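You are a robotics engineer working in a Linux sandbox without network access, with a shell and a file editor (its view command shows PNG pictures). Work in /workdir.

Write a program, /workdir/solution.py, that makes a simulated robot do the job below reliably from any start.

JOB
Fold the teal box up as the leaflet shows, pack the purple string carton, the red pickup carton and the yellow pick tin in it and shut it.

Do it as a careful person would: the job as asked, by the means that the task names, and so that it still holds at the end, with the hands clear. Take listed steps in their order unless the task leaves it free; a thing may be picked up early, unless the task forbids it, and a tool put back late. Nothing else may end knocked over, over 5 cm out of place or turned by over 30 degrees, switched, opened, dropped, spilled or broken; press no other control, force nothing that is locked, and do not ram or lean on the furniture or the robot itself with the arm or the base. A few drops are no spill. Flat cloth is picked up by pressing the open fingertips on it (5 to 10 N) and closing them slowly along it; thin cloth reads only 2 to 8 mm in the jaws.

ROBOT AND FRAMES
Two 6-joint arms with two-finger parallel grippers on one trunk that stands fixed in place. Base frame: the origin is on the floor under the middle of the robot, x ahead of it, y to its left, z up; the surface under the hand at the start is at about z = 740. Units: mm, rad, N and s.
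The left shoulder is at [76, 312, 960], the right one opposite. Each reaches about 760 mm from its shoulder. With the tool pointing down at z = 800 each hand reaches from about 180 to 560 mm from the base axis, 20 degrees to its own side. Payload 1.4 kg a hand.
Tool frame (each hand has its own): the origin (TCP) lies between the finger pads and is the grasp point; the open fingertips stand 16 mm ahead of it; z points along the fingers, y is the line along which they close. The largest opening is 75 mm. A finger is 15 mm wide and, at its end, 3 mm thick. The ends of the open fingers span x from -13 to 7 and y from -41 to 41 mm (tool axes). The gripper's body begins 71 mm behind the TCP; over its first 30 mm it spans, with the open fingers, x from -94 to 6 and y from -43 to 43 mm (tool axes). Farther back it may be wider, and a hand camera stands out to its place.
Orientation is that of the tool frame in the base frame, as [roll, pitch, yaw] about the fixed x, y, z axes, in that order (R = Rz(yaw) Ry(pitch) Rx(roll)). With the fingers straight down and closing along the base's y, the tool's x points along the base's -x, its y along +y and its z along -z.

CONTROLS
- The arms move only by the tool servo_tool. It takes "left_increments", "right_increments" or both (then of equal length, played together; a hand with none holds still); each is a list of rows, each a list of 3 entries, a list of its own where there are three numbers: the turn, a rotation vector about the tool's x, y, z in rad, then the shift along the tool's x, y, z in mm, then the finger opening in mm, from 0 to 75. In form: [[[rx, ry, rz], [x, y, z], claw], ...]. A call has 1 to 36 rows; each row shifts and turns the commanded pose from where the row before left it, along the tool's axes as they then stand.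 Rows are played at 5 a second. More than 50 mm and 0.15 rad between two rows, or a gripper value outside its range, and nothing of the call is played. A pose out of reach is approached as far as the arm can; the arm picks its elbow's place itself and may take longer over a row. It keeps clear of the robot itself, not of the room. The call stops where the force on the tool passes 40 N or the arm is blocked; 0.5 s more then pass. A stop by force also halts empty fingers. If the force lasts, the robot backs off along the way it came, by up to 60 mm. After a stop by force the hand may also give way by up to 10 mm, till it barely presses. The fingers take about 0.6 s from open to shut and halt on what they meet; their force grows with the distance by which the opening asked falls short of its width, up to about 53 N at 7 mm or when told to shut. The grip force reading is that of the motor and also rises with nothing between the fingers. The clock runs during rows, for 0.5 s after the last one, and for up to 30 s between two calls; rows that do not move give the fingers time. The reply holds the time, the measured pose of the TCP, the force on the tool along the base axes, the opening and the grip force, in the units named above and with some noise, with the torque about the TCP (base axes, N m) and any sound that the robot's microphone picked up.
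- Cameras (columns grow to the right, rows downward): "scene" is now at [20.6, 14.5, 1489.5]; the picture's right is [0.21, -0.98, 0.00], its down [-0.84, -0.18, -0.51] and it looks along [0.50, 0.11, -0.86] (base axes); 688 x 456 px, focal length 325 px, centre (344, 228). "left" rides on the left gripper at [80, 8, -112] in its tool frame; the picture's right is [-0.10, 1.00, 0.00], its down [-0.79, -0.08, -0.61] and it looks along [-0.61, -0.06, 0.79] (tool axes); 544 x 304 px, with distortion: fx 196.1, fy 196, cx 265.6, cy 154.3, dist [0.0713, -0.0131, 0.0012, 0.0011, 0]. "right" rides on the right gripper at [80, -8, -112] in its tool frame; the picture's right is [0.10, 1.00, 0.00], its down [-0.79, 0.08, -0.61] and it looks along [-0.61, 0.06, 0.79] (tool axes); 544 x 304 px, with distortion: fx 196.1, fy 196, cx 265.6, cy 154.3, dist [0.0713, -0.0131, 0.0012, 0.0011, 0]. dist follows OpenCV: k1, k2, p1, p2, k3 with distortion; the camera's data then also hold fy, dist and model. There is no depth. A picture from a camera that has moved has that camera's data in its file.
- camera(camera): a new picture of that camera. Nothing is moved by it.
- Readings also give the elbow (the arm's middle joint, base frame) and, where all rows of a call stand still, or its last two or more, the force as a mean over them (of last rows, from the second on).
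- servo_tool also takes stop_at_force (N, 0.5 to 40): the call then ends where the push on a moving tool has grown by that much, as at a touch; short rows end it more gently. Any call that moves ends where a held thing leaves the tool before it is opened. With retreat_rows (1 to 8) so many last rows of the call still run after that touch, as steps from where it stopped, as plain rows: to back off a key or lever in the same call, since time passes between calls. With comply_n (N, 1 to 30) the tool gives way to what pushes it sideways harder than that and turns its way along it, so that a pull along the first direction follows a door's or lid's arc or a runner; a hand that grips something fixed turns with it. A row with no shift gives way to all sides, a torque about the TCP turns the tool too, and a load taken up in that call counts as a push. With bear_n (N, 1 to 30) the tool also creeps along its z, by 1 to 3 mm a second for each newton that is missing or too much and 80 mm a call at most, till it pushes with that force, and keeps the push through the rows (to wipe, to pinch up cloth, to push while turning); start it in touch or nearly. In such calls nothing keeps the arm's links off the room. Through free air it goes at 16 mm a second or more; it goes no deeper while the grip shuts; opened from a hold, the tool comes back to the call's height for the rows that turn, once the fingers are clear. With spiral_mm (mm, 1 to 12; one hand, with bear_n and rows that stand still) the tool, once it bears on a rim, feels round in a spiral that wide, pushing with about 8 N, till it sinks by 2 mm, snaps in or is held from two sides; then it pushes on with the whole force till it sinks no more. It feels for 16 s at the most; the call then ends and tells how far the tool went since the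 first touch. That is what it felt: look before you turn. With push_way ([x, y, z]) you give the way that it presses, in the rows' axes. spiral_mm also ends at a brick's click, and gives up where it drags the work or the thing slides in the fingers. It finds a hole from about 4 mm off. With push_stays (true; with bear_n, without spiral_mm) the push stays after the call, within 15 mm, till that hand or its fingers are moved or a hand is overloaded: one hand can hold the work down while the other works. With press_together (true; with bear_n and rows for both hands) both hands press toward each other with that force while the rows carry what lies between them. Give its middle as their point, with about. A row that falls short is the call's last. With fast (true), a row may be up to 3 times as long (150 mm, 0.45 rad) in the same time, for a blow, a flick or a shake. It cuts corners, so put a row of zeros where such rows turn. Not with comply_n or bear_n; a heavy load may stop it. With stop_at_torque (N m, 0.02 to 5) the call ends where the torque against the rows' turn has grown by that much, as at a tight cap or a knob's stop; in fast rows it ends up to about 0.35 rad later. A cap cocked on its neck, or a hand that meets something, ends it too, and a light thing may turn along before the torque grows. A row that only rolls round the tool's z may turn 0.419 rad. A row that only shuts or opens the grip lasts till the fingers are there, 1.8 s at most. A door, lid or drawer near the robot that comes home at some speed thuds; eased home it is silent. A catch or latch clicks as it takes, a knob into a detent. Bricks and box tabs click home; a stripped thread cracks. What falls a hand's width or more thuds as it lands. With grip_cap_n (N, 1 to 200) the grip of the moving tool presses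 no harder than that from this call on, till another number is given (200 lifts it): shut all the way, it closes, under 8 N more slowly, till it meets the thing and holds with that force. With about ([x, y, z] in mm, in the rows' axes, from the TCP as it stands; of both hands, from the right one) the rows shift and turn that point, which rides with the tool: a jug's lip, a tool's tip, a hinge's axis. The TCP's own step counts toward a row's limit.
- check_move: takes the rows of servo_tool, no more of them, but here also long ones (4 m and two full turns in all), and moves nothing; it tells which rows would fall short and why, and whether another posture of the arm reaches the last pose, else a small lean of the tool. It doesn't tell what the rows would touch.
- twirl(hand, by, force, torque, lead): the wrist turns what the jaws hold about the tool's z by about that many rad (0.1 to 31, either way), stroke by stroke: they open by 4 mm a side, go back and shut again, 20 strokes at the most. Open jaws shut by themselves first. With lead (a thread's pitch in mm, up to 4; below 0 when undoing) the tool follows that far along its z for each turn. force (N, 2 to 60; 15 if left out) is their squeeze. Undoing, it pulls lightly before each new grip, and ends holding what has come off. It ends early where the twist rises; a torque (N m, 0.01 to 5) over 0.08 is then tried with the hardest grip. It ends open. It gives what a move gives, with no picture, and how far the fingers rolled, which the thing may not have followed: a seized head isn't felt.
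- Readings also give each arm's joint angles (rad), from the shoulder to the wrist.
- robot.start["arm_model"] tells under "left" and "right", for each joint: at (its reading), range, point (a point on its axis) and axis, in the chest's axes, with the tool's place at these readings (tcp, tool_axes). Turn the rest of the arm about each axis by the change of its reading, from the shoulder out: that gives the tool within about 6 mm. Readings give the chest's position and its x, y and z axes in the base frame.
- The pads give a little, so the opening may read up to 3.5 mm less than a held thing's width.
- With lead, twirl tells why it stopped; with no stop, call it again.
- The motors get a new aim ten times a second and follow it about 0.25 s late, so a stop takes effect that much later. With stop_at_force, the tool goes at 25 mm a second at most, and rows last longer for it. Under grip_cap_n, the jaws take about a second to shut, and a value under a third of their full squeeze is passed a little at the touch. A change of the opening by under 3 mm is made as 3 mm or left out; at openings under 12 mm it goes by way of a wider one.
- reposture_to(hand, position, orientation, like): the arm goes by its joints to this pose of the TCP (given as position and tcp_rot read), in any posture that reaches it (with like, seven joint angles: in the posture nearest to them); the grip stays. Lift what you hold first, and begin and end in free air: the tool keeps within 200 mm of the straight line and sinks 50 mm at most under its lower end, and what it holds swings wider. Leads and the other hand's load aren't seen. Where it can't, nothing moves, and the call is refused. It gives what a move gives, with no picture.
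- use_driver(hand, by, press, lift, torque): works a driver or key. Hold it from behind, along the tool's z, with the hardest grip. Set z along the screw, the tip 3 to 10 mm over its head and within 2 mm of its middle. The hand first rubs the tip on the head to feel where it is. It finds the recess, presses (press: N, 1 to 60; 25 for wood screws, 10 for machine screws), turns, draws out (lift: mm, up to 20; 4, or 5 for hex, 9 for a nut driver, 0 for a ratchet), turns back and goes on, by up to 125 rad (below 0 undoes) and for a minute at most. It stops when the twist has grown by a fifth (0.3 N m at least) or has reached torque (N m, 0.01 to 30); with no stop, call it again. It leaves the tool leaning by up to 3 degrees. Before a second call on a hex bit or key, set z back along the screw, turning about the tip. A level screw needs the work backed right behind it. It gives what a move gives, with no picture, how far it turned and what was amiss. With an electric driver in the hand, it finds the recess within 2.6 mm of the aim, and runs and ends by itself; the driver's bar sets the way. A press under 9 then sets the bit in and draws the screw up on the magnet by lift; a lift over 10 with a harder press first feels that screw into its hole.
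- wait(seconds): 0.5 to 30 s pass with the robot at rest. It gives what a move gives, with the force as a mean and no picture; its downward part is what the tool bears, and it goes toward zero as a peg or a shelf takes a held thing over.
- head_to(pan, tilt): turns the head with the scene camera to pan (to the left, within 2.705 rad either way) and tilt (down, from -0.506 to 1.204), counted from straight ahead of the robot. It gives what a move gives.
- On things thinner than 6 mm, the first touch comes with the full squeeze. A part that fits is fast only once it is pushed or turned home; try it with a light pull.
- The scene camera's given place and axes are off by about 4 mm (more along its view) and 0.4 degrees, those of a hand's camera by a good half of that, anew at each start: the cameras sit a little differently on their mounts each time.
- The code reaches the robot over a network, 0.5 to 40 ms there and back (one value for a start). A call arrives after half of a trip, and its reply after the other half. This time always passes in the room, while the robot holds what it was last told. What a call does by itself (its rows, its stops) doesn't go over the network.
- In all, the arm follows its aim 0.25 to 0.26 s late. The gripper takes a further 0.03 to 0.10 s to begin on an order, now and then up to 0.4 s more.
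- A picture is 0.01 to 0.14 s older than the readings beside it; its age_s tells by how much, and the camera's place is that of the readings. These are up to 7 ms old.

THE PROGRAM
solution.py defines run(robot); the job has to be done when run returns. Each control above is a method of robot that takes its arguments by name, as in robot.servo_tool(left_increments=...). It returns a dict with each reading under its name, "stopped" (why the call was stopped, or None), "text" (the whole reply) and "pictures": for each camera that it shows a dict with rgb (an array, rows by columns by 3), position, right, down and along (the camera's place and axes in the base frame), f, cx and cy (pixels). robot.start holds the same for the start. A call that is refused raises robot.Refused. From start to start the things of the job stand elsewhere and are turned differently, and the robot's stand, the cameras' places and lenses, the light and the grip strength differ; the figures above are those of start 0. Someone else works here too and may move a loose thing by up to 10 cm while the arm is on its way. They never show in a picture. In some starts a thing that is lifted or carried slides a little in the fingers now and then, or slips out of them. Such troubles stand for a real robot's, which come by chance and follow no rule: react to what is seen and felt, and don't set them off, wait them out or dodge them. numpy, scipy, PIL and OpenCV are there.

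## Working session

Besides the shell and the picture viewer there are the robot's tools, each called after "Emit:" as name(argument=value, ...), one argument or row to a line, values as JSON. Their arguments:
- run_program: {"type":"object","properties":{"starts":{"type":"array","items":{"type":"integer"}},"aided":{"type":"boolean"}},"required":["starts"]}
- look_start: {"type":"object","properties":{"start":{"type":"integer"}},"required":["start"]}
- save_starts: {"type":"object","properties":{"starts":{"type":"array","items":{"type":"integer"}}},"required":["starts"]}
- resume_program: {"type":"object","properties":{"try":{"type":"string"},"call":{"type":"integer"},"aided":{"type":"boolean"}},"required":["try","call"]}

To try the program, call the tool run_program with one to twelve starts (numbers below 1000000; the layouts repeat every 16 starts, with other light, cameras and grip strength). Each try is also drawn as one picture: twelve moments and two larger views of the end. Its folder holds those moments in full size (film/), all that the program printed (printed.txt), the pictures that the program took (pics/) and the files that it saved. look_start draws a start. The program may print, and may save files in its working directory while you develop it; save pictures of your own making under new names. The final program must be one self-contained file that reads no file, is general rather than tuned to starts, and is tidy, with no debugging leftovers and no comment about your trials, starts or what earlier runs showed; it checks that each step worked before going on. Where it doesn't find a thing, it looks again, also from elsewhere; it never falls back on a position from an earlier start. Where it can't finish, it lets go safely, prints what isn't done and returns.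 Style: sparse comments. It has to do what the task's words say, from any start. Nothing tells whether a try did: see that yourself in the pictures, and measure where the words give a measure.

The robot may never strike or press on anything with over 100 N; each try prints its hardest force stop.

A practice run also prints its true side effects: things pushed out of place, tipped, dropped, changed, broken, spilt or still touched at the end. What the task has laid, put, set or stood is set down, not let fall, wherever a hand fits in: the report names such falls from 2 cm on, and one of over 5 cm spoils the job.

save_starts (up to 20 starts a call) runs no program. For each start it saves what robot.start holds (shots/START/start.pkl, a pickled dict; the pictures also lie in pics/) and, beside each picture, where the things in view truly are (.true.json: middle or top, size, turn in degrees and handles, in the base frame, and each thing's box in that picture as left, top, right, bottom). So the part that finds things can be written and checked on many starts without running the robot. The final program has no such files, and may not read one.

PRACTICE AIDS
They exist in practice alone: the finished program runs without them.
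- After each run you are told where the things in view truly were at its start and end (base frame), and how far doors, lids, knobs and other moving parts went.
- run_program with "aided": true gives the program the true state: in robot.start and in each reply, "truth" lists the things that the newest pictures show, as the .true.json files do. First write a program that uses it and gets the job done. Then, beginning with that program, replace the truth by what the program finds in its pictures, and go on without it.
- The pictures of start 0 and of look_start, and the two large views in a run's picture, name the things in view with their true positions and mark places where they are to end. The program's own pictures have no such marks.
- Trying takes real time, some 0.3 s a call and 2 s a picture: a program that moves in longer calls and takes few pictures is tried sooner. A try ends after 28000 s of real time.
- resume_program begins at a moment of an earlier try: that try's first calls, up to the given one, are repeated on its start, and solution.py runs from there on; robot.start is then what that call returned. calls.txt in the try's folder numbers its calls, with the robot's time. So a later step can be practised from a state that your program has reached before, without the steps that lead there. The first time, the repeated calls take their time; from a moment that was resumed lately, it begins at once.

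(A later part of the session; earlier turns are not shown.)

```bash
cd /workdir; cat src/a.py src/b.py
```

```text
import re
from functools import partial

import cv2
import numpy as np
from scipy.ndimage import map_coordinates, maximum_filter, minimum_filter, uniform_filter1d
from scipy.optimize import least_squares, nnls
from scipy.spatial.distance import cdist
from scipy.spatial.transform import Rotation

TABLE = 740.0
TIP = 16.0
OPEN = 75.0


def V(*a):
    return np.array(a, float)


def rot(v):
    return cv2.Rodrigues(np.array(v, float))[0]


def unrot(R):
    return Rotation.from_matrix(R).as_rotvec()


def Rx(deg):
    return rot([np.radians(deg), 0, 0])


def Ry(deg):
    return rot([0, np.radians(deg), 0])


def Rz(deg):
    return rot([0, 0, np.radians(deg)])


def sin(deg):
    return np.sin(np.radians(deg))


def cos(deg):
    return np.cos(np.radians(deg))


DOWN = np.diag([-1.0, 1.0, -1.0])


class Setback(Exception):
    """A step went otherwise than planned."""


# ---------------------------------------------------------------- poses: (TCP, rotation, opening of the jaws)

def tip(p, Q, opening=0, finger=0):
    """The pose that has p between its fingertips, or at the tip of one finger."""
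    return p - Q @ V(0, finger * opening / 2, TIP), Q, opening


def tip_of(pose, finger=0):
    return pose[0] + pose[1] @ V(0, finger * pose[2] / 2, TIP)


def altered(pose, up=0, back=0, opening=None):
    p, Q, w = pose
    return p + V(0, 0, up) - back * Q[:, 2], Q, w if opening is None else opening


def blend(a, b, t):
    return a[0] + (b[0] - a[0]) * t, a[1] @ rot(unrot(a[1].T @ b[1]) * t), a[2] + (b[2] - a[2]) * t


def shares(n):
    return np.arange(1, n + 1) / n


def gap(balls, others):
    """The least distance between two sets of balls (x, y, z, radius)."""
    return (cdist(balls[:, :3], others[:, :3]) - balls[:, 3:] - others[:, 3]).min(initial=1000)


def dots(points, radius=0):
    return np.c_[points, np.full(len(points), radius)]


def distance(beyond):
    """The signed distances from a block of points that lie so far beyond its faces."""
    return np.linalg.norm(np.maximum(beyond, 0), axis=1) + np.minimum(beyond.max(1), 0)


def trunk_gap(balls):
    x, y, z = balls[:, 0], abs(balls[:, 1]), balls[:, 2]
    beam = distance(np.c_[x - 166, y - 437, np.maximum(758 - z, z - 867)])
    shoulder = np.sqrt((x - 60) ** 2 + (y - 300) ** 2 + (z - np.clip(z, 800, 978)) ** 2) - 60
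    return (np.minimum(beam, shoulder) - balls[:, 3]).min()


# ---------------------------------------------------------------- arms

class Arm:
    """Kinematics of one arm, and a model of how its true pose differs from its readings."""

    LIMITS = np.array([[-2.583, 3.019], [-1.536, 2.059], [0.035, 3.054], [-1.536, 1.536], [0.035, 3.107], [-2.059, 2.059]])
    # joint offsets (deg), shoulder turn (deg) and shift, camera shift and turn (deg), sag of the joints (deg)
    PRIOR = V(0, 0, 0, 0, 0, 0, 0, -1, 0, 0, 0, 0, 0, 0, 0, 0, 0, 0, 0, .5, -.5, 2, 1.7, 0)
    SPREAD = V(1.2, 1.2, 1.2, 1.2, 1.6, 1.6, .5, .5, .7, 7, 7, 5, 1.6, 1.6, 2, .3, .3, .3, .01, .5, .5, .7, .7, .3)
    STIFFNESS = V(80, 80, 80, 22, 12, 12) * 1000

    def __init__(self, name, start):
        self.name = name
        s = self.side = 1 if name == 'left' else -1
        self.points = np.array([[60, 300 * s, 919], [80, 300 * s, 960], [80, 300 * s, 1224], [20, 300 * s, 1469],
                                [20, 300 * s, 1543], [20, 300 * s, 1543]], float)
        self.axes = np.array([[0, 0, -s], [0, 1, 0], [0, 1, 0], [0, 1, 0], [-s, 0, 0], [0, 1, 0]], float)
        self.tcp0 = V(64, 133.7 * s, 1543)
        self.tool0 = np.array([[1, 0, 0], [0, 0, -s], [0, s, 0]], float)
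        self.rest = V(250, 520 * s, 1000), Rz(45 * s) @ Ry(-25) @ DOWN, 0
        self.par, self.sights = self.PRIOR.copy(), []
        self.update(start)
        self.aim = self.read
        self.grip = self.width
        c, C = camera_pose(start['pictures'][name])
        p, R = self.read
        self.mount = R.T @ (c - p), R.T @ C

    def update(self, reply):
        n = self.name
        self.read = V(*reply[n + '_position']), Rotation.from_euler('xyz', reply[n + '_tcp_rot']).as_matrix()
        self.width = reply[n + '_width']

    def forward(self, q):
        R, t, points, axes = np.eye(3), np.zeros(3), [], []
        for point, axis, angle in zip(self.points, self.axes, q):
            points.append(R @ point + t)
            axes.append(R @ axis)
            Q = rot(axis * angle)
            t, R = t + R @ (point - Q @ point), R @ Q
        return R @ self.tcp0 + t, R @ self.tool0, np.array(points), np.array(axes)

    def joints(self, p, R):
        """Joint angles for a pose, and the margin left to the limits (negative: out of reach)."""
        s = self.side
        w = p - 166.3 * R[:, 2] - 44 * R[:, 0] - V(60, 300 * s, 960)
        a = np.arctan2(w[1], w[0])
        M = rot([0, 0, -a]) @ R @ self.tool0.T
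        pitch = np.arctan2(-s * M[0, 1], -s * M[2, 1])
        r, z = np.hypot(w[0], w[1]) - 20 - 74 * np.sin(pitch), w[2] - 74 * np.cos(pitch)
        upper, fore, d = 264, np.hypot(60, 245), np.hypot(r, z)
        e = np.arccos(np.clip((d * d - upper ** 2 - fore ** 2) / (2 * upper * fore), -1, 1))
        q2 = np.arctan2(r, z) - np.arctan2(fore * np.sin(e), upper + fore * np.cos(e))
        q3 = e + np.arctan2(60, 245)
        q = V(-s * a, q2, q3, (pitch - q2 - q3 + np.pi) % (2 * np.pi) - np.pi,
              np.arccos(np.clip(M[1, 1], -1, 1)), np.arctan2(-s * M[1, 0], s * M[1, 2]))
        return q, min((q - self.LIMITS[:, 0]).min(), (self.LIMITS[:, 1] - q).min(), (upper + fore - d) / 100)

    def posture(self, p, R):
        q = self.joints(p, R)[0]
        p0, R0, points, axes = self.forward(q)
        load = np.einsum('ij,ij->i', axes, np.cross(p0 - 60 * R0[:, 2] - points, [0, 0, -1])) / 400
        return q, load, p - p0

    def truly(self, posture, par):
        q, load, rest = posture
        p, R = self.forward(q + np.radians(par[:6] + par[18:] * load))[:2]
        Q, o = rot(np.radians(par[6:9])), self.points[0]
        return o + Q @ (p + rest - o) + par[9:12], Q @ R

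    def true_of(self, p, R):
        return self.truly(self.posture(p, R), self.par)

    def read_of(self, p, R, rounds=3):
        a, A = p, R
        for _ in range(rounds):
            t, T = self.true_of(a, A)
            a, A = a + p - t, R @ T.T @ A
        return a, A

    def posture_of(self, picture):
        c, C = camera_pose(picture)
        R = C @ self.mount[1].T
        return self.posture(c - R @ self.mount[0], R)

    def eye(self, posture, par):
        p, R = self.truly(posture, par)
        return p + R @ (self.mount[0] + par[12:15]), R @ rot(np.radians(par[15:18])) @ self.mount[1]

    def learn(self, sights):
        """Fit the model to sights: (posture, measured pose of the hand's camera, weight matrix)."""
        def misfit(x):
            eyes = [self.eye(sight[0], self.PRIOR + x * self.SPREAD) for sight in sights]
            return np.concatenate([W @ np.r_[e - c, np.degrees(unrot(E @ C.T))] for (e, E), (_, (c, C), W) in zip(eyes, sights)] + [x])
        self.sights = sights
        self.par = self.PRIOR + self.SPREAD * least_squares(misfit, (self.par - self.PRIOR) / self.SPREAD, loss='soft_l1', f_scale=2, ftol=1e-4).x

    @property
    def pose(self):
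        return *self.true_of(*self.read), self.width

    @property
    def goal(self):
        return *self.true_of(*self.aim), self.grip

    @property
    def parked(self):
        return np.linalg.norm(self.goal[0] - self.rest[0]) < 45

    def pushing(self, pose, force, finger=0):
        """The aim at which the soft arm comes to rest at this pose while it pushes with this force."""
        q = self.joints(*pose[:2])[0]
        p0, R0, points, axes = self.forward(q)
        p1, R1 = self.forward(q + np.cross(axes, tip_of(pose, finger) - points) @ force / self.STIFFNESS)[:2]
        return pose[0] + p1 - p0, R1 @ R0.T @ pose[1], pose[2]

    def body(self, q, opening):
        """Balls round the hand and forearm, the wrist last; and how far the arm is from the trunk."""
        p, R, points, _ = self.forward(q)
        h = opening / 2
        jaw = [(-70, 22, -85, 26), (-18, 22, -85, 26), (-12, h + 10, -40, 18), (-50, h + 12, -50, 16), (-3, h + 4, -12, 11), (0, h, 9, 7)]
        hand = np.array([(-44, 0, -125, 30), (80, 8 * self.side, -112, 24), (30, 0, -112, 20)] + jaw + [(x, -y, z, r) for x, y, z, r in jaw], float)
        hand[:, :3] = p + hand[:, :3] @ R.T
        balls = np.vstack([hand, dots(np.linspace(points[2], points[3], 5), 40), dots(points[4:5], 40)])
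        core = np.array([(-44, 0, -125, 16), (80, 8 * self.side, -112, 26), (-44, 25, -80, 26), (-44, -25, -80, 26), (0, h, 5, 0), (0, -h, 5, 0)], float)
        core[:, :3] = p + core[:, :3] @ R.T
        return balls, trunk_gap(np.vstack([core, (*points[3], 23), (*points[4], 37)]))

    def shadow(self):
        """Balls round all of the arm that can hide things from a camera."""
        q = self.joints(*self.pose[:2])[0]
        _, shoulder, elbow, bend, wrist, _ = self.forward(q)[2]
        return np.vstack([self.body(q, self.width)[0] + V(0, 0, 0, 3), dots(np.linspace(shoulder, elbow, 6), 52),
                          dots(np.linspace(elbow, bend, 8), np.linspace(62, 42, 8)), dots(np.linspace(bend, 1.6 * wrist - 0.6 * bend, 4), 42)])
# ---------------------------------------------------------------- the box

CARD = 3.2
# On the flat blank x runs to the far side and y to the front wall.
# panel: parent, a point of its crease, the way it runs from there
CREASES = {
    'far side': ('base', (101.5, 0), (1, 0)), 'near side': ('base', (-101.5, 0), (-1, 0)),
    'far front ear': ('far side', (101.5, 88.2), (0, 1)), 'near front ear': ('near side', (-101.5, 88.2), (0, 1)),
    'far back ear': ('far side', (101.5, -88.2), (0, -1)), 'near back ear': ('near side', (-101.5, -88.2), (0, -1)),
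    'front wall': ('base', (0, 91.5), (0, 1)), 'wall top': ('front wall', (0, 144.6), (0, 1)),
    'inner wall': ('wall top', (0, 151.4), (0, 1)),
    'back wall': ('base', (0, -91.5), (0, -1)), 'lid': ('back wall', (0, -144.9), (0, -1)), 'flap': ('lid', (0, -317), (0, -1)),
    'far wing': ('lid', (96.8, -230), (1, 0)), 'near wing': ('lid', (-96.8, -230), (-1, 0))}


def strip(x0, y0, x1, y1):
    return [(x0, y0), (x1, y1), (-x1, y1), (-x0, y0)]


SHAPES = {
    'base': strip(101.5, -91.5, 101.5, 91.5), 'front wall': strip(101.5, 91.5, 101.5, 144.6),
    'wall top': strip(101.5, 144.6, 99.2, 151.4), 'inner wall': strip(99.2, 151.4, 96.1, 203),
    'back wall': strip(101.5, -144.9, 101.5, -91.5), 'lid': strip(96.8, -317, 96.8, -144.9), 'flap': strip(80.8, -362, 92.6, -317),
    'far side': [(101.5, -88.2), (155, -88.2), (155, 88.2), (101.5, 88.2)],
    'far front ear': [(104.5, 88.2), (153.1, 88.2), (153.1, 130), (143, 147.7), (104.5, 147.7)],
    'far wing': [(96.8, -310.5), (142, -293), (142, -198), (128, -173), (113, -156.2), (96.8, -149.5)]}
SHAPES['far back ear'] = [(x, -y) for x, y in SHAPES['far front ear'][::-1]]
SHAPES.update({k.replace('far', 'near'): [(-x, y) for x, y in v[::-1]] for k, v in SHAPES.items() if 'far' in k})
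PANELS = ['base'] + list(CREASES)


def borders(polygon):
    corners = np.array(polygon, float)
    sides = np.roll(corners, -1, 0) - corners
    return corners, sides, sides[:, ::-1] * [1, -1] / np.linalg.norm(sides, axis=1)[:, None]


BORDERS = [borders(SHAPES[name]) for name in PANELS]


def inside(k, xy):
    corners, _, normals = BORDERS[k]
    return (xy @ normals.T < (corners * normals).sum(1)).all(-1)


def rim():
    """Points round both faces of each panel: panel, place, outward normal, face, whether the card is cut there."""
    rows = []
    for k, border in enumerate(BORDERS):
        for corner, side, normal in zip(*border):
            n = int(np.linalg.norm(side) / 6)
            for t in (np.arange(n) + 0.5) / max(n, 1):
                p = corner + side * t
                cut = not any(inside(j, p + normal) for j in range(len(PANELS)))
                if not (p[1] > 202 and 34 < abs(p[0]) < 76):
                    rows += [(k, (*p, CARD * (1 + face) / 2), (*normal, 0), face, cut) for face in (1, -1)]
    return [np.array(column) for column in zip(*rows)]


RIM_PANEL, RIM_POINT, RIM_NORMAL, RIM_FACE, RIM_CUT = rim()


def hangs_on(panel, crease):
    return panel != 'base' and (panel == crease or hangs_on(CREASES[panel][0], crease))


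HANGS = np.array([[hangs_on(panel, crease) for crease in CREASES] for panel in PANELS])


class Box:
    """The blank: the pose of its base and the angles of its creases, in degrees."""

    def __init__(self, o, B, angles=None):
        self.o, self.B = o, B
        self.angles = angles or dict.fromkeys(CREASES, 0.0)
        self.frames = {'base': (o, B)}

    def but(self, angles=(), o=None, B=None):
        return Box(self.o if o is None else o, self.B if B is None else B, {**self.angles, **dict(angles)})

    def placed(self, x, y, heading):
        return self.but(o=V(x, y, TABLE), B=Rz(heading))

    def turned(self, point, turn):
        return self.but(o=point + turn @ (self.o - point), B=turn @ self.B)

    def level(self):
        return self.placed(*self.place)

    def slid(self, place, n=4):
        return [self.placed(*(self.place + (place - self.place) * t)) for t in shares(n)]

    @property
    def place(self):
        return V(*self.o[:2], np.degrees(np.arctan2(-self.B[0, 1], self.B[1, 1])))

    def frame(self, panel):
        """Where the flat blank's coordinates of this panel are now."""
        if panel not in self.frames:
            parent, point, way = CREASES[panel]
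            o, B = self.frame(parent)
            point, Q = V(*point, CARD / 2), rot(V(way[1], -way[0], 0) * np.radians(self.angles[panel]))
            self.frames[panel] = o + B @ (point - Q @ point), B @ Q
        return self.frames[panel]

    def point(self, x, y, z=CARD / 2, panel='base'):
        o, B = self.frame(panel)
        return o + B @ V(x, y, z)

    def rim(self):
        o, B = (np.array(part)[RIM_PANEL] for part in zip(*map(self.frame, PANELS)))
        return o + np.einsum('nij,nj->ni', B, RIM_POINT), np.einsum('nij,nj->ni', B, RIM_NORMAL), B[:, :, 2] * RIM_FACE[:, None]

    def cloud(self):
        middles = [self.point(x, y + y0, panel=panel) for panel, y0 in (('base', 0), ('lid', -231))
                   for x in (-66, -22, 22, 66) for y in (-60, -20, 20, 60)]
        return dots(np.vstack([self.rim()[0][::6], middles]))

    def first_hit(self, eye, X, skip):
        """How far along each ray from the eye to X the first panel lies, as a share of the way."""
        first = np.full(len(X), np.inf)
        for k, panel in enumerate(PANELS):
            o, B = self.frame(panel)
            start, way = (eye - o) @ B, (X - eye) @ B
            t = (CARD / 2 - start[2]) / (way[:, 2] + 1e-9)
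            hit = (t > 0) & (skip != k) & inside(k, start[:2] + t[:, None] * way[:, :2])
            first[hit] = np.minimum(first, t)[hit]
        return first

    def moved(self, x):
        return Box(self.o + x[:3], rot(np.radians(x[3:6])) @ self.B, {k: a + d for (k, a), d in zip(self.angles.items(), x[6:])})

    def motions(self, X, panels):
        """How points of these panels move with each of the numbers that moved takes."""
        pivots, axes = [self.o] * 3, list(np.eye(3))
        for parent, point, way in CREASES.values():
            pivots.append(self.point(*point, panel=parent))
            axes.append(self.frame(parent)[1] @ V(way[1], -way[0], 0))
        turns = np.radians(np.cross(np.array(axes), X[:, None] - np.array(pivots)))
        turns[:, 3:] *= HANGS[panels][:, :, None]
        return np.concatenate([np.broadcast_to(np.eye(3), (len(X), 3, 3)), turns], 1)


# ---------------------------------------------------------------- seeing

def camera_pose(picture):
    u, _, vt = np.linalg.svd(np.array([picture['right'], picture['down'], picture['along']], float).T)
    return V(*picture['position']), u @ vt


def project(picture, pose, X):
    Y = (X - pose[0]) @ pose[1]
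    z = np.maximum(Y[..., 2], 1e-3)
    x, y = Y[..., 0] / z, Y[..., 1] / z
    if 'dist' in picture:
        k1, k2, p1, p2, k3 = picture['dist']
        r2 = np.minimum(x * x + y * y, 3.5)
        g = 1 + r2 * (k1 + r2 * (k2 + r2 * k3))
        x, y = x * g + 2 * p1 * x * y + p2 * (r2 + 2 * x * x), y * g + p1 * (r2 + 2 * y * y) + 2 * p2 * x * y
    return np.stack([picture['f'] * x + picture['cx'], picture.get('fy', picture['f']) * y + picture['cy']], -1) - 0.5


def sample(image, u):
    return map_coordinates(image, [u[..., 1], u[..., 0]], order=1, cval=np.nan)


class View:
    """A picture, the true pose of its camera, and balls round the arms that hide things in it."""

    def __init__(self, picture, pose, balls):
        self.picture, self.pose = picture, pose
        self.rgb = picture['rgb'].astype(np.float32)
        r, g, b = np.moveaxis(cv2.GaussianBlur(self.rgb, (0, 0), 0.5), -1, 0)
        self.teal = (np.minimum(g, 1.15 * b) - r) / (np.maximum(r, g) + 20)
        self.warmth = r - 0.5 * g
        self.balls = balls[np.linalg.norm(balls[:, :3] - pose[0], axis=1) > balls[:, 3] + 5]

    def pixels(self, X):
        return project(self.picture, self.pose, X)

    def shows(self, X):
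        u, way, to = self.pixels(X), X - self.pose[0], self.balls[:, :3] - self.pose[0]
        length = np.linalg.norm(way, axis=-1)[..., None]
        along = way @ to.T / length
        hidden = ((to * to).sum(1) - along ** 2 < self.balls[:, 3] ** 2) & (along > 0) & (along < length + self.balls[:, 3])
        return ~hidden.any(-1) & (u > 3).all(-1) & (u < V(*self.teal.shape[::-1]) - 4).all(-1)

    def edges(self, box, inner=True):
        """The rim points at which the teal should be seen to end: index, place, pixel, normal, expected strength."""
        X, out, face = box.rim()
        eye = self.pose[0]
        way = X - eye
        far = np.linalg.norm(way, axis=1)
        way /= far[:, None]
        k = np.flatnonzero(((face * way).sum(1) < -0.1) & self.shows(X))
        X, out, face, way, scale = X[k], out[k], face[k], way[k], far[k] / self.picture['f']
        aside = np.cross(np.cross(out, face), way)
        aside *= (np.sign((aside * out).sum(1)) / (np.linalg.norm(aside, axis=1) + 1e-9))[:, None]
        hit = box.first_hit(eye, np.vstack([X - out, X + aside * (2 * scale + 2)[:, None]]), np.tile(RIM_PANEL[k], 2))
        before, beside = hit[:len(k)], hit[len(k):]
        cut = RIM_CUT[k] * np.clip(-(out * way).sum(1) * CARD / scale, 0, 1)
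        strength = np.where(np.isinf(beside), 1, 0.6 * cut * inner) * (before > 1)
        u = self.pixels(X)
        d = self.pixels(X + np.cross(out, face)) - u
        n = d[:, ::-1] * [1, -1] / (np.linalg.norm(d, axis=1)[:, None] + 1e-9)
        n *= np.sign(((self.pixels(X + aside) - u) * n).sum(1))[:, None]
        keep = strength > 0.25
        return k[keep], X[keep], u[keep], n[keep], strength[keep]

    def search(self, u, n, radius):
        """How far along each normal the teal ends, and how clearly."""
        s = np.arange(-radius - 2, radius + 2.1, 0.5)
        line = u[:, None] + s[:, None] * n[:, None]
        teal, warmth = np.clip(sample(self.teal, line), 0, 0.45) / 0.45, sample(self.warmth, line)
        drop = np.nan_to_num((np.maximum(teal[:, :-8], teal[:, 2:-6]) - np.minimum(teal[:, 5:-3], teal[:, 7:-1])))
        rise = np.nan_to_num(warmth[:, 5:-3] - warmth[:, 3:-5])
        rows, s = np.arange(len(u)), s[4:-4]
        k = (drop * np.sqrt(np.clip(rise, 0, None)) * np.exp(-(s / radius) ** 2)).argmax(1)
        k = np.clip(k, 1, len(s) - 2)
        a, b, c = rise[rows, k - 1], rise[rows, k], rise[rows, k + 1]
        return s[k] + 0.5 * np.clip(0.5 * (a - c) / np.minimum(a - 2 * b + c, -1e-6), -1, 1), drop[rows, k] * (b > 2)

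    def support(self, box, panels=PANELS):
        """The weight of edges that are seen where they should be, and of all that should be seen."""
        k, X, u, n, strength = self.edges(box)
        offset, drop = self.search(u, n, 2.5)
        slack = 0.9 + 1.5 * self.picture['f'] / np.linalg.norm(X - self.pose[0], axis=1)
        strength = strength * np.isin(RIM_PANEL[k], [PANELS.index(p) for p in panels])
        return V(strength @ (np.clip(drop / (0.5 * strength + 1e-9), 0, 1) * np.exp(-(offset / slack) ** 2)), strength.sum())


def merit(views, box, panels=PANELS):
    seen, due = sum(view.support(box, panels) for view in views)
    return seen - 0.4 * due


def fit(views, guess, spread, radii=(10, 7, 5, 3, 3, 2), x=None):
    """Fit the box to the edges in the views. spread: how far each of its numbers may be from the guess."""
    x = np.zeros(len(spread)) if x is None else x
    for radius in radii:
        box, parts = guess.moved(x * spread), []
        for view in views:
            k, X, u, n, strength = view.edges(box, radius < 6)
            offset, drop = view.search(u, n, radius)
            pull = np.stack([((view.pixels(X + e) - u) * n).sum(1) for e in np.eye(3)], 1)
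            noise = np.sqrt(0.5 + (pull ** 2).sum(1))
            J = np.einsum('nji,ni->nj', box.motions(X, RIM_PANEL[k]), pull) * spread
            parts.append((J / noise[:, None], offset / noise, strength * (drop > 0.3 * strength)))
        J, e, weight = map(np.concatenate, zip(*parts))
        dx = np.zeros(len(x))
        for _ in range(4):
            w = weight / (1 + ((e - J @ dx) / (0.3 * radius)) ** 2) / (1 + (0.5 * radius) ** 2)
            information = (J.T * w) @ J
            dx = np.linalg.solve(information + np.eye(len(x)), (J.T * w) @ e - x)
        x = x + dx
    return guess.moved(x * spread), x, information


def trust(views, box, panels=PANELS):
    seen, due = sum(view.support(box, panels) for view in views)
    return seen / (due + 5)


def locate(views, guess, spread, doubts=()):
    """The best of several fits; doubts gives the range through which a crease has to be tried."""
    def worth(fitted):
        return merit(views, fitted[0]) - 0.5 * fitted[1] @ fitted[1]
    starts = np.random.default_rng(0).normal(size=(6, len(spread))) * (np.arange(len(spread)) < 6)
    box = max((fit(views, guess, spread, x=x) for x in [None, *starts]), key=worth)[0]
    for _ in range(2 if doubts else 0):
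        for crease, (low, high) in doubts.items():
            angle = max(np.arange(low, high + 1, 3.0),
                        key=lambda a: merit(views, box.but({crease: a})) - 0.03 * abs(a - guess.angles[crease]))
            box = box.but({crease: angle})
        box = fit(views, guess.but({k: box.angles[k] for k in doubts}, box.o, box.B), spread, (4, 3, 2))[0]
    return box


def spread_of(shift, rise, tilt, turn, bend):
    return np.r_[shift, shift, rise, tilt, tilt, turn, [bend] * len(CREASES)]


def corrected(pose, seen, box):
    """Where a camera truly is that, from this pose, takes the box for seen."""
    Q = box.B @ seen.B.T
    return box.o + Q @ (pose[0] - seen.o), Q @ pose[1]


def sight(view, box):
    """The true pose of a hand's camera, from its view of the flat blank, and a weight matrix for it."""
    spread = spread_of(30, 15, 4, 4, 0)
    starts = np.random.default_rng(0).normal(size=(5, len(spread))) * 0.6
    seen, _, information = max((fit([view], box, spread, (30, 20, 12, 7, 4, 3, 2, 2), x) for x in [None, *starts]), key=lambda f: merit([view], f[0]))
    if trust([view], seen) < 0.7:
        return None
    lever = np.eye(6)
    lever[:3, 3:] = np.radians(np.cross(np.eye(3), view.pose[0] - box.o)).T
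    lever *= spread[:6]
    scatter = lever @ np.linalg.inv(4 * information[:6, :6] + np.eye(6)) @ lever.T + np.diag([0.1] * 3 + [0.008] * 3)
    return corrected(view.pose, seen, box), np.linalg.cholesky(np.linalg.inv(scatter)).T
```

```bash
cd /workdir; cat src/c.py src/d.py
```

```text
def plan_grid(x0, x1, y0, y1, cell, z=TABLE):
    x, y = np.meshgrid(np.arange(x0, x1, cell), np.arange(y0, y1, cell), indexing='ij')
    return np.stack([x, y, np.full(x.shape, z)], -1)


def cast(eye, X, z):
    """Where the rays from the eye through X meet the level z."""
    return eye + (X - eye) * (z - eye[2]) / (X[..., 2:] - eye[2])


def find_box(view, shape, headings):
    """Search the whole table for a box that is folded like shape."""
    cell, half = 6.0, 75
    grid = plan_grid(420 - 130 * cell, 420 + 130 * cell, -150 - 140 * cell, -150 + 140 * cell, cell)
    teal = np.nan_to_num(np.clip((sample(view.teal, view.pixels(grid)) - 0.3) / 0.1, -1, 1))
    teal = (teal * np.array([view.shows(row) for row in grid])).astype(np.float32)
    found = []
    for heading in headings:
        box, shadow = shape.placed(420, -150, heading), np.zeros((2 * half + 1,) * 2, np.float32)
        for panel in PANELS:
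            corners = cast(view.pose[0], np.array([box.point(*c, panel=panel) for c in SHAPES[panel]]), TABLE)
            cv2.fillConvexPoly(shadow, np.rint((corners - box.o)[:, 1::-1] / cell + half).astype(int), 1)
        score = cv2.matchTemplate(teal, shadow - 0.3 * cv2.dilate(shadow, np.ones((9, 9))), cv2.TM_CCORR)
        i, j = np.unravel_index(score.argmax(), score.shape)
        found.append((score[i, j], *grid[i + half, j + half, :2], heading))
    boxes = [locate([view], shape.placed(*place), spread_of(12, 3, 0.5, 3, 1)) for _, *place in sorted(found)[-3:]]
    return max(boxes, key=lambda box: merit([view], box))


def find_table(view, box):
    """The x of the table's near edge, and the near left corner of the leaflet that stands behind the box."""
    grid = plan_grid(100, 900, box.o[1] - 200, box.o[1] + 480, 2.0)[:, ::4]
    u = view.pixels(grid)
    red, blue = sample(view.rgb[..., 0], u), sample(view.rgb[..., 2], u)
    bare = np.array([view.shows(row) for row in grid]) & ~maximum_filter(sample(view.teal, u) > 0.05, (9, 1))
    wood = bare & (blue < 0.75 * red)
    bright = np.percentile(red[wood], 70)
    top = wood & (red > 0.72 * bright)
    step = np.where(bare[4:] & bare[:-4] & top[4:], np.clip((red[4:] - red[:-4]) / bright, 0, 0.3), 0).sum(1)
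    step *= uniform_filter1d(top.mean(1), 20, origin=-10)[4:] * (grid[4:, 0, 0] < box.o[0])
    k = step.argmax()
    peak = np.clip(step[max(k - 4, 0):k + 5] - 0.6 * step[k], 0, None)
    near = peak @ grid[2:-2, 0, 0][max(k - 4, 0):k + 5] / peak.sum()
    behind = minimum_filter(bare & ~wood, (25, 1), origin=(-12, 0)) & (grid[..., 0] > box.o[0] + 150) & (grid[..., 0] < near + 480)
    columns = behind.any(0) & (grid[0, :, 1] < box.o[1] + 330)
    if columns.sum() < 10:
        return near, V(near + 380, box.o[1] + 260)
    ends = grid[behind.argmax(0), 0, 0][columns]
    far = np.percentile(ends, 20)
    return near, V(far, grid[0, columns, 1][ends < far + 30].max() + 15)


# length, width, height, radius of the corners; place in the box
ITEMS = {'purple string carton': ((98, 54, 20, 0), (0, -51)),
         'red pickup carton': ((92, 46, 26, 0), (41, 26)),
         'yellow pick tin': ((60, 46, 18, 7), (-44, 24))}


def item_points(name, place, floor=TABLE):
    length, width, height, radius = ITEMS[name][0]
    a = np.radians(np.arange(0, 360, 45) + 22.5)
    ring = np.sign(np.c_[np.cos(a), np.sin(a)]) * V(length / 2 - radius, width / 2 - radius) + 1.08 * radius * np.c_[np.cos(a), np.sin(a)]
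    return np.vstack([np.c_[ring, [z] * 8] for z in (0, height)]) @ Rz(place[2]).T + V(*place[:2], floor)


def item_colour(name, rgb):
    """About 1 on the item, and 0 or less on the things round it."""
    r, g, b = np.moveaxis(rgb + 6, -1, 0)
    if 'purple' in name:
        return (np.minimum(b, 1.4 * r) - g) / np.maximum(r, b) / 0.3
    if 'red' in name:
        return np.minimum((r - g) / r - 0.2, 0.5 - 1.2 * abs(g - b) / r) / 0.35
    return np.minimum((g - b) / g - 0.35, 2.5 * (g / r - 0.6)) / 0.3 * (r > g)


def find_item(view, name, area, floor=TABLE, box=None):
    """Where the item lies within the area (x, y, heading), or None."""
    length, width, height, _ = ITEMS[name][0]
    eye, level, cell = view.pose[0], floor + height, 1.5
    grid = plan_grid(*area, cell, level)
    colour = np.nan_to_num(sample(item_colour(name, view.rgb), view.pixels(grid)))
    ways = np.array([Rz(a)[:, 0] for a in range(0, 360, 15)])
    found = [(2.5, None)]
    for threshold in (0.25, 0.45, 0.65):
        mask = cv2.morphologyEx((colour > threshold).astype(np.uint8), cv2.MORPH_OPEN, np.ones((2, 2)), anchor=(0, 0))
        for outline in cv2.findContours(cv2.morphologyEx(mask, cv2.MORPH_CLOSE, np.ones((7, 7))), cv2.RETR_EXTERNAL, cv2.CHAIN_APPROX_SIMPLE)[0]:
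            hull = cv2.convexHull(outline)
            if not 0.5 < cv2.contourArea(hull) * cell ** 2 / (length * width) < 2.2:
                continue
            X = grid[hull[:, 0, 1], hull[:, 0, 0]]
            ends = X[(X @ ways.T).argmax(0)]
            free = view.shows(ends + 3 * ways)
            if box is not None:
                free &= box.first_hit(eye, ends + 3 * ways, 0) > 1
            if free.sum() < 14:
                continue

            def misfit(x):
                return ((cast(eye, item_points(name, x, floor), level) @ ways.T).max(0) + x[3] - (ends * ways).sum(1))[free]
            for heading in (0, 45, 90, 135):
                fitted = least_squares(lambda x: np.r_[misfit(x), x[3]], V(*X.mean(0)[:2], heading, 0), loss='soft_l1', ftol=1e-3)
                found.append((abs(misfit(fitted.x)).mean() + 0.3 * abs(fitted.x[3]), fitted.x[:3]))
    return min(found, key=lambda f: f[0])[1]


# ---------------------------------------------------------------- moving
# A move is {arm: poses}, played together; a plan is a list of moves; an option is (cost, plan).

ROOMY = 0.2


class Rig:
    """The two arms, the cameras and what is known of the table."""

    def __init__(self, robot):
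        self.robot = robot
        self.arms = self.left, self.right = Arm('left', robot.start), Arm('right', robot.start)
        self.box, self.doubts = None, {}
        self.items, self.packed = {}, {}
        self.near, self.end, self.leaflet = 0, -1000, V(1000, 0)
        self.scene_error = np.zeros(3), np.eye(3)
        self.clicks = 0

    def take(self, reply):
        for arm in self.arms:
            arm.update(reply)
        self.clicks += sum(line.count('click') for line in reply['text'].split('\n') if line.startswith('heard'))
        return reply

    def wait(self, seconds):
        self.take(self.robot.wait(seconds=seconds))

    def go(self, move, rest=1, step=30, **options):
        """Play a move, given in true poses."""
        rows, last = {arm: [] for arm in move}, {arm: arm.goal for arm in move}
        for station in self.stations([move]):
            n = max(row_count(last[arm], station[arm], step, 0.13) for arm in move)
            for arm in move:
                for p, R, opening in (blend(last[arm], station[arm], t) for t in shares(n)):
                    rows[arm].append((*arm.read_of(p, R), opening))
                    if arm.joints(*rows[arm][-1][:2])[1] < -0.02:
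                        raise Setback(f'a pose is out of reach of the {arm.name} arm')
            last = station
        rows = {arm: path + path[-1:] * rest for arm, path in rows.items()}
        for _ in range(20):
            rows = self.play(rows, options)
            if not any(rows.values()):
                return
        raise Setback('the hands keep stopping')

    def play(self, rows, options):
        """Send as many rows as one call takes, and return those that are left."""
        before = {arm: (*arm.aim, arm.grip) for arm in self.arms}
        reply = self.take(self.robot.servo_tool(**{f'{arm.name}_increments': increments(before[arm], path[:36]) for arm, path in rows.items()}, **options))
        for arm, path in rows.items():
            *arm.aim, arm.grip = path[:36][-1]
        stopped = reply['stopped'] or ''
        if not stopped and 'hand out of reach' not in reply['text']:
            return {arm: path[36:] for arm, path in rows.items()}
        for arm in self.arms:
            arm.aim = arm.read
        if 'left the tool' not in stopped:
            raise Setback(stopped or 'a pose was out of reach')
        # Card that gives way in the jaws stops a call too, and both arms then lose their aims.
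        k, n = int(re.search(r'row (\d+)', reply['text']).group(1)), max(map(len, rows.values()))
        rows = {arm: rows.get(arm, [before[arm]] * n)[min(k, n) - 1:] for arm in self.arms}
        starts = {arm: (*arm.read, path[0][2]) for arm, path in rows.items()}
        n = max(row_count(starts[arm], path[0], 45, 0.14) for arm, path in rows.items())
        return {arm: [blend(starts[arm], path[0], t) for t in shares(n)] + path[1:] for arm, path in rows.items()}

    @staticmethod
    def stations(plan, held=()):
        now = dict(held)
        for move in plan:
            for k in range(max(map(len, move.values()))):
                now = {**now, **{arm: path[min(k, len(path) - 1)] for arm, path in move.items()}}
                yield now

    def item_gap(self, balls):
        gaps = [1000]
        for name, place in self.items.items():
            size = V(*ITEMS[name][0][:3])
            beyond = abs((balls[:, :3] - V(*place[:2], TABLE)) @ Rz(place[2])) - size * (0.5, 0.5, 1)
            gaps.append((distance(beyond) - balls[:, 3]).min())
        return min(gaps)

    def leaflet_gap(self, balls):
        x, y, z, radius = balls.T
        return (distance(np.c_[self.leaflet[0] + 0.15 * (z - TABLE) - x, y - self.leaflet[1]]) - radius).min()

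    def room(self, plan, held=(), floor=-9.0):
        """How much leeway a plan leaves at its tightest, in rad or 100 mm; the count ends once it is below floor."""
        stations, bodies, room = list(self.stations(plan, held)), {}, ROOMY
        for k in np.random.default_rng(0).permutation(len(stations)):
            for arm, pose in stations[k].items():
                if id(pose) not in bodies:
                    q, margin = arm.joints(*arm.read_of(*pose[:2], rounds=1))
                    balls, trunk = arm.body(q, pose[2])
                    bodies[id(pose)] = balls
                    room = min(room, margin, trunk / 100, self.leaflet_gap(balls) / 100, self.item_gap(balls) / 100)
            if len(stations[k]) == 2:
                a, b = (bodies[id(pose)] for pose in stations[k].values())
                room = min(room, (np.linalg.norm(a[-1] - b[-1]) - 185) / 100, (gap(a, b) + 8) / 100)
            if room <= floor:
                break
        return room

    def choose(self, options, held=(), floor=-9.0):
        """The plan with the most room for its cost, and what it is worth."""
        best = None
        for cost, plan in options:
            if ROOMY - cost > floor:
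                worth = self.room(plan, held, floor + cost) - cost
                if worth > floor:
                    floor, best = worth, plan
        return floor, best

    def route(self, arm, pose, room):
        """A way through free air, by the joints, with at most one bend."""
        other = self.arms[arm is self.left]
        opening = max(arm.grip, pose[2])
        things = other.body(other.joints(*other.pose[:2])[0], other.grip)[0] + V(0, 0, 0, 30)
        if self.box:
            things = np.vstack([things, self.box.cloud()])

        def clearance(q):
            balls, trunk = arm.body(q, opening)
            return min(gap(balls, things), self.item_gap(balls), self.leaflet_gap(balls), (balls[:, 2] - balls[:, 3]).min() - TABLE - 20, trunk + 8)
        q0, q1 = (arm.joints(*end[:2])[0] for end in (arm.goal, pose))
        c0, c1, rng = clearance(q0), clearance(q1), np.random.default_rng(0)
        vias = (q0 + q1) / 2 + rng.normal(size=(600, 6)) * rng.uniform(0.1, 0.8, (600, 1))
        vias = np.clip(vias, arm.LIMITS[:, 0] + 0.2, arm.LIMITS[:, 1] - 0.2)
        for via in [(q0 + q1) / 2, *vias[(np.linalg.norm(vias - q0, axis=1) + np.linalg.norm(vias - q1, axis=1)).argsort()]]:
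            path = np.vstack([np.linspace(a, b, int(abs(b - a).max() / 0.08) + 2)[1:] for a, b in ((q0, via), (via, q1))])
            if all(clearance(q) > min(room, c0 + 40 * abs(q - q0).max() - 3, c1 + 40 * abs(q - q1).max() - 3) for q in rng.permutation(path)):
                return [(*arm.forward(q)[:2], pose[2]) for q in path]

    def travel(self, arm, pose, rest=0):
        path = self.route(arm, pose, 25) or self.route(arm, pose, 8)
        if not path:
            raise Setback(f'the {arm.name} arm has no free way')
        self.go({arm: path}, rest, step=45)

    def park(self, arm):
        if not arm.parked:
            self.travel(arm, arm.rest)

    def begin(self, move, rest=1, **options):
        """Travel to where a move starts, and play it."""
        for arm, path in move.items():
            self.travel(arm, path[0])
        self.go(move, rest, **options)

    def view(self, camera):
        picture = self.robot.camera(camera=camera)['pictures'][camera]
        if camera == 'scene':
            c, C = camera_pose(picture)
            pose = c + C @ self.scene_error[0], C @ self.scene_error[1]
        else:
            arm = self.arms[camera == 'right']
            pose = arm.eye(arm.posture_of(picture), arm.par)
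        return View(picture, pose, np.vstack([arm.shadow() for arm in self.arms]))

    def expect(self, angles):
        """angles: for each crease that has been worked, its least, likeliest and greatest angle."""
        self.box = self.box.but({crease: angle for crease, (_, angle, _) in angles.items()})
        self.doubts.update({crease: (low, high) for crease, (low, _, high) in angles.items()})

    def look(self, *cameras, lifted=False):
        """Measure where the box is, and the creases in doubt."""
        views = [self.view(camera) for camera in ('scene', *cameras)]
        spread = spread_of(10, 10, 5, 4, 2.5) if lifted else spread_of(8, 0.7, 0.4, 3, 2.5)
        box = locate(views, self.box, spread, self.doubts)
        if trust(views, box) < 0.55 and not lifted:
            found = find_box(views[0], self.box, self.box.place[2] + np.arange(-60, 61, 4))
            box = max(box, locate(views, found.level(), spread, self.doubts), key=lambda b: merit(views, b))
        if trust(views, box) < 0.42:
            raise Setback('the box cannot be made out')
        box = self.box.but({crease: box.angles[crease] for crease in self.doubts}, box.o, box.B)
        self.box = box if lifted else box.level()
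        self.doubts = {}
        self.find_items(views[0])
        return views

    def find_items(self, view):
        """Update the places of the items on the table; return the names of those that are seen."""
        places = {name: find_item(view, name, (self.near - 30, self.near + 560, -450, 550)) for name in ITEMS if name not in self.packed}
        places = {name: place for name, place in places.items() if place is not None}
        self.items.update(places)
        return places


def row_count(a, b, step, turn):
    return int(max(1, np.ceil(max(np.linalg.norm(b[0] - a[0]) / step, np.linalg.norm(unrot(a[1].T @ b[1])) / turn) - 0.01)))


def increments(start, path):
    return [[unrot(Q.T @ R).tolist(), (Q.T @ (p - q)).tolist(), float(np.clip(opening, 0, OPEN))]
            for (q, Q, _), (p, R, opening) in zip([start] + path, path)]
```

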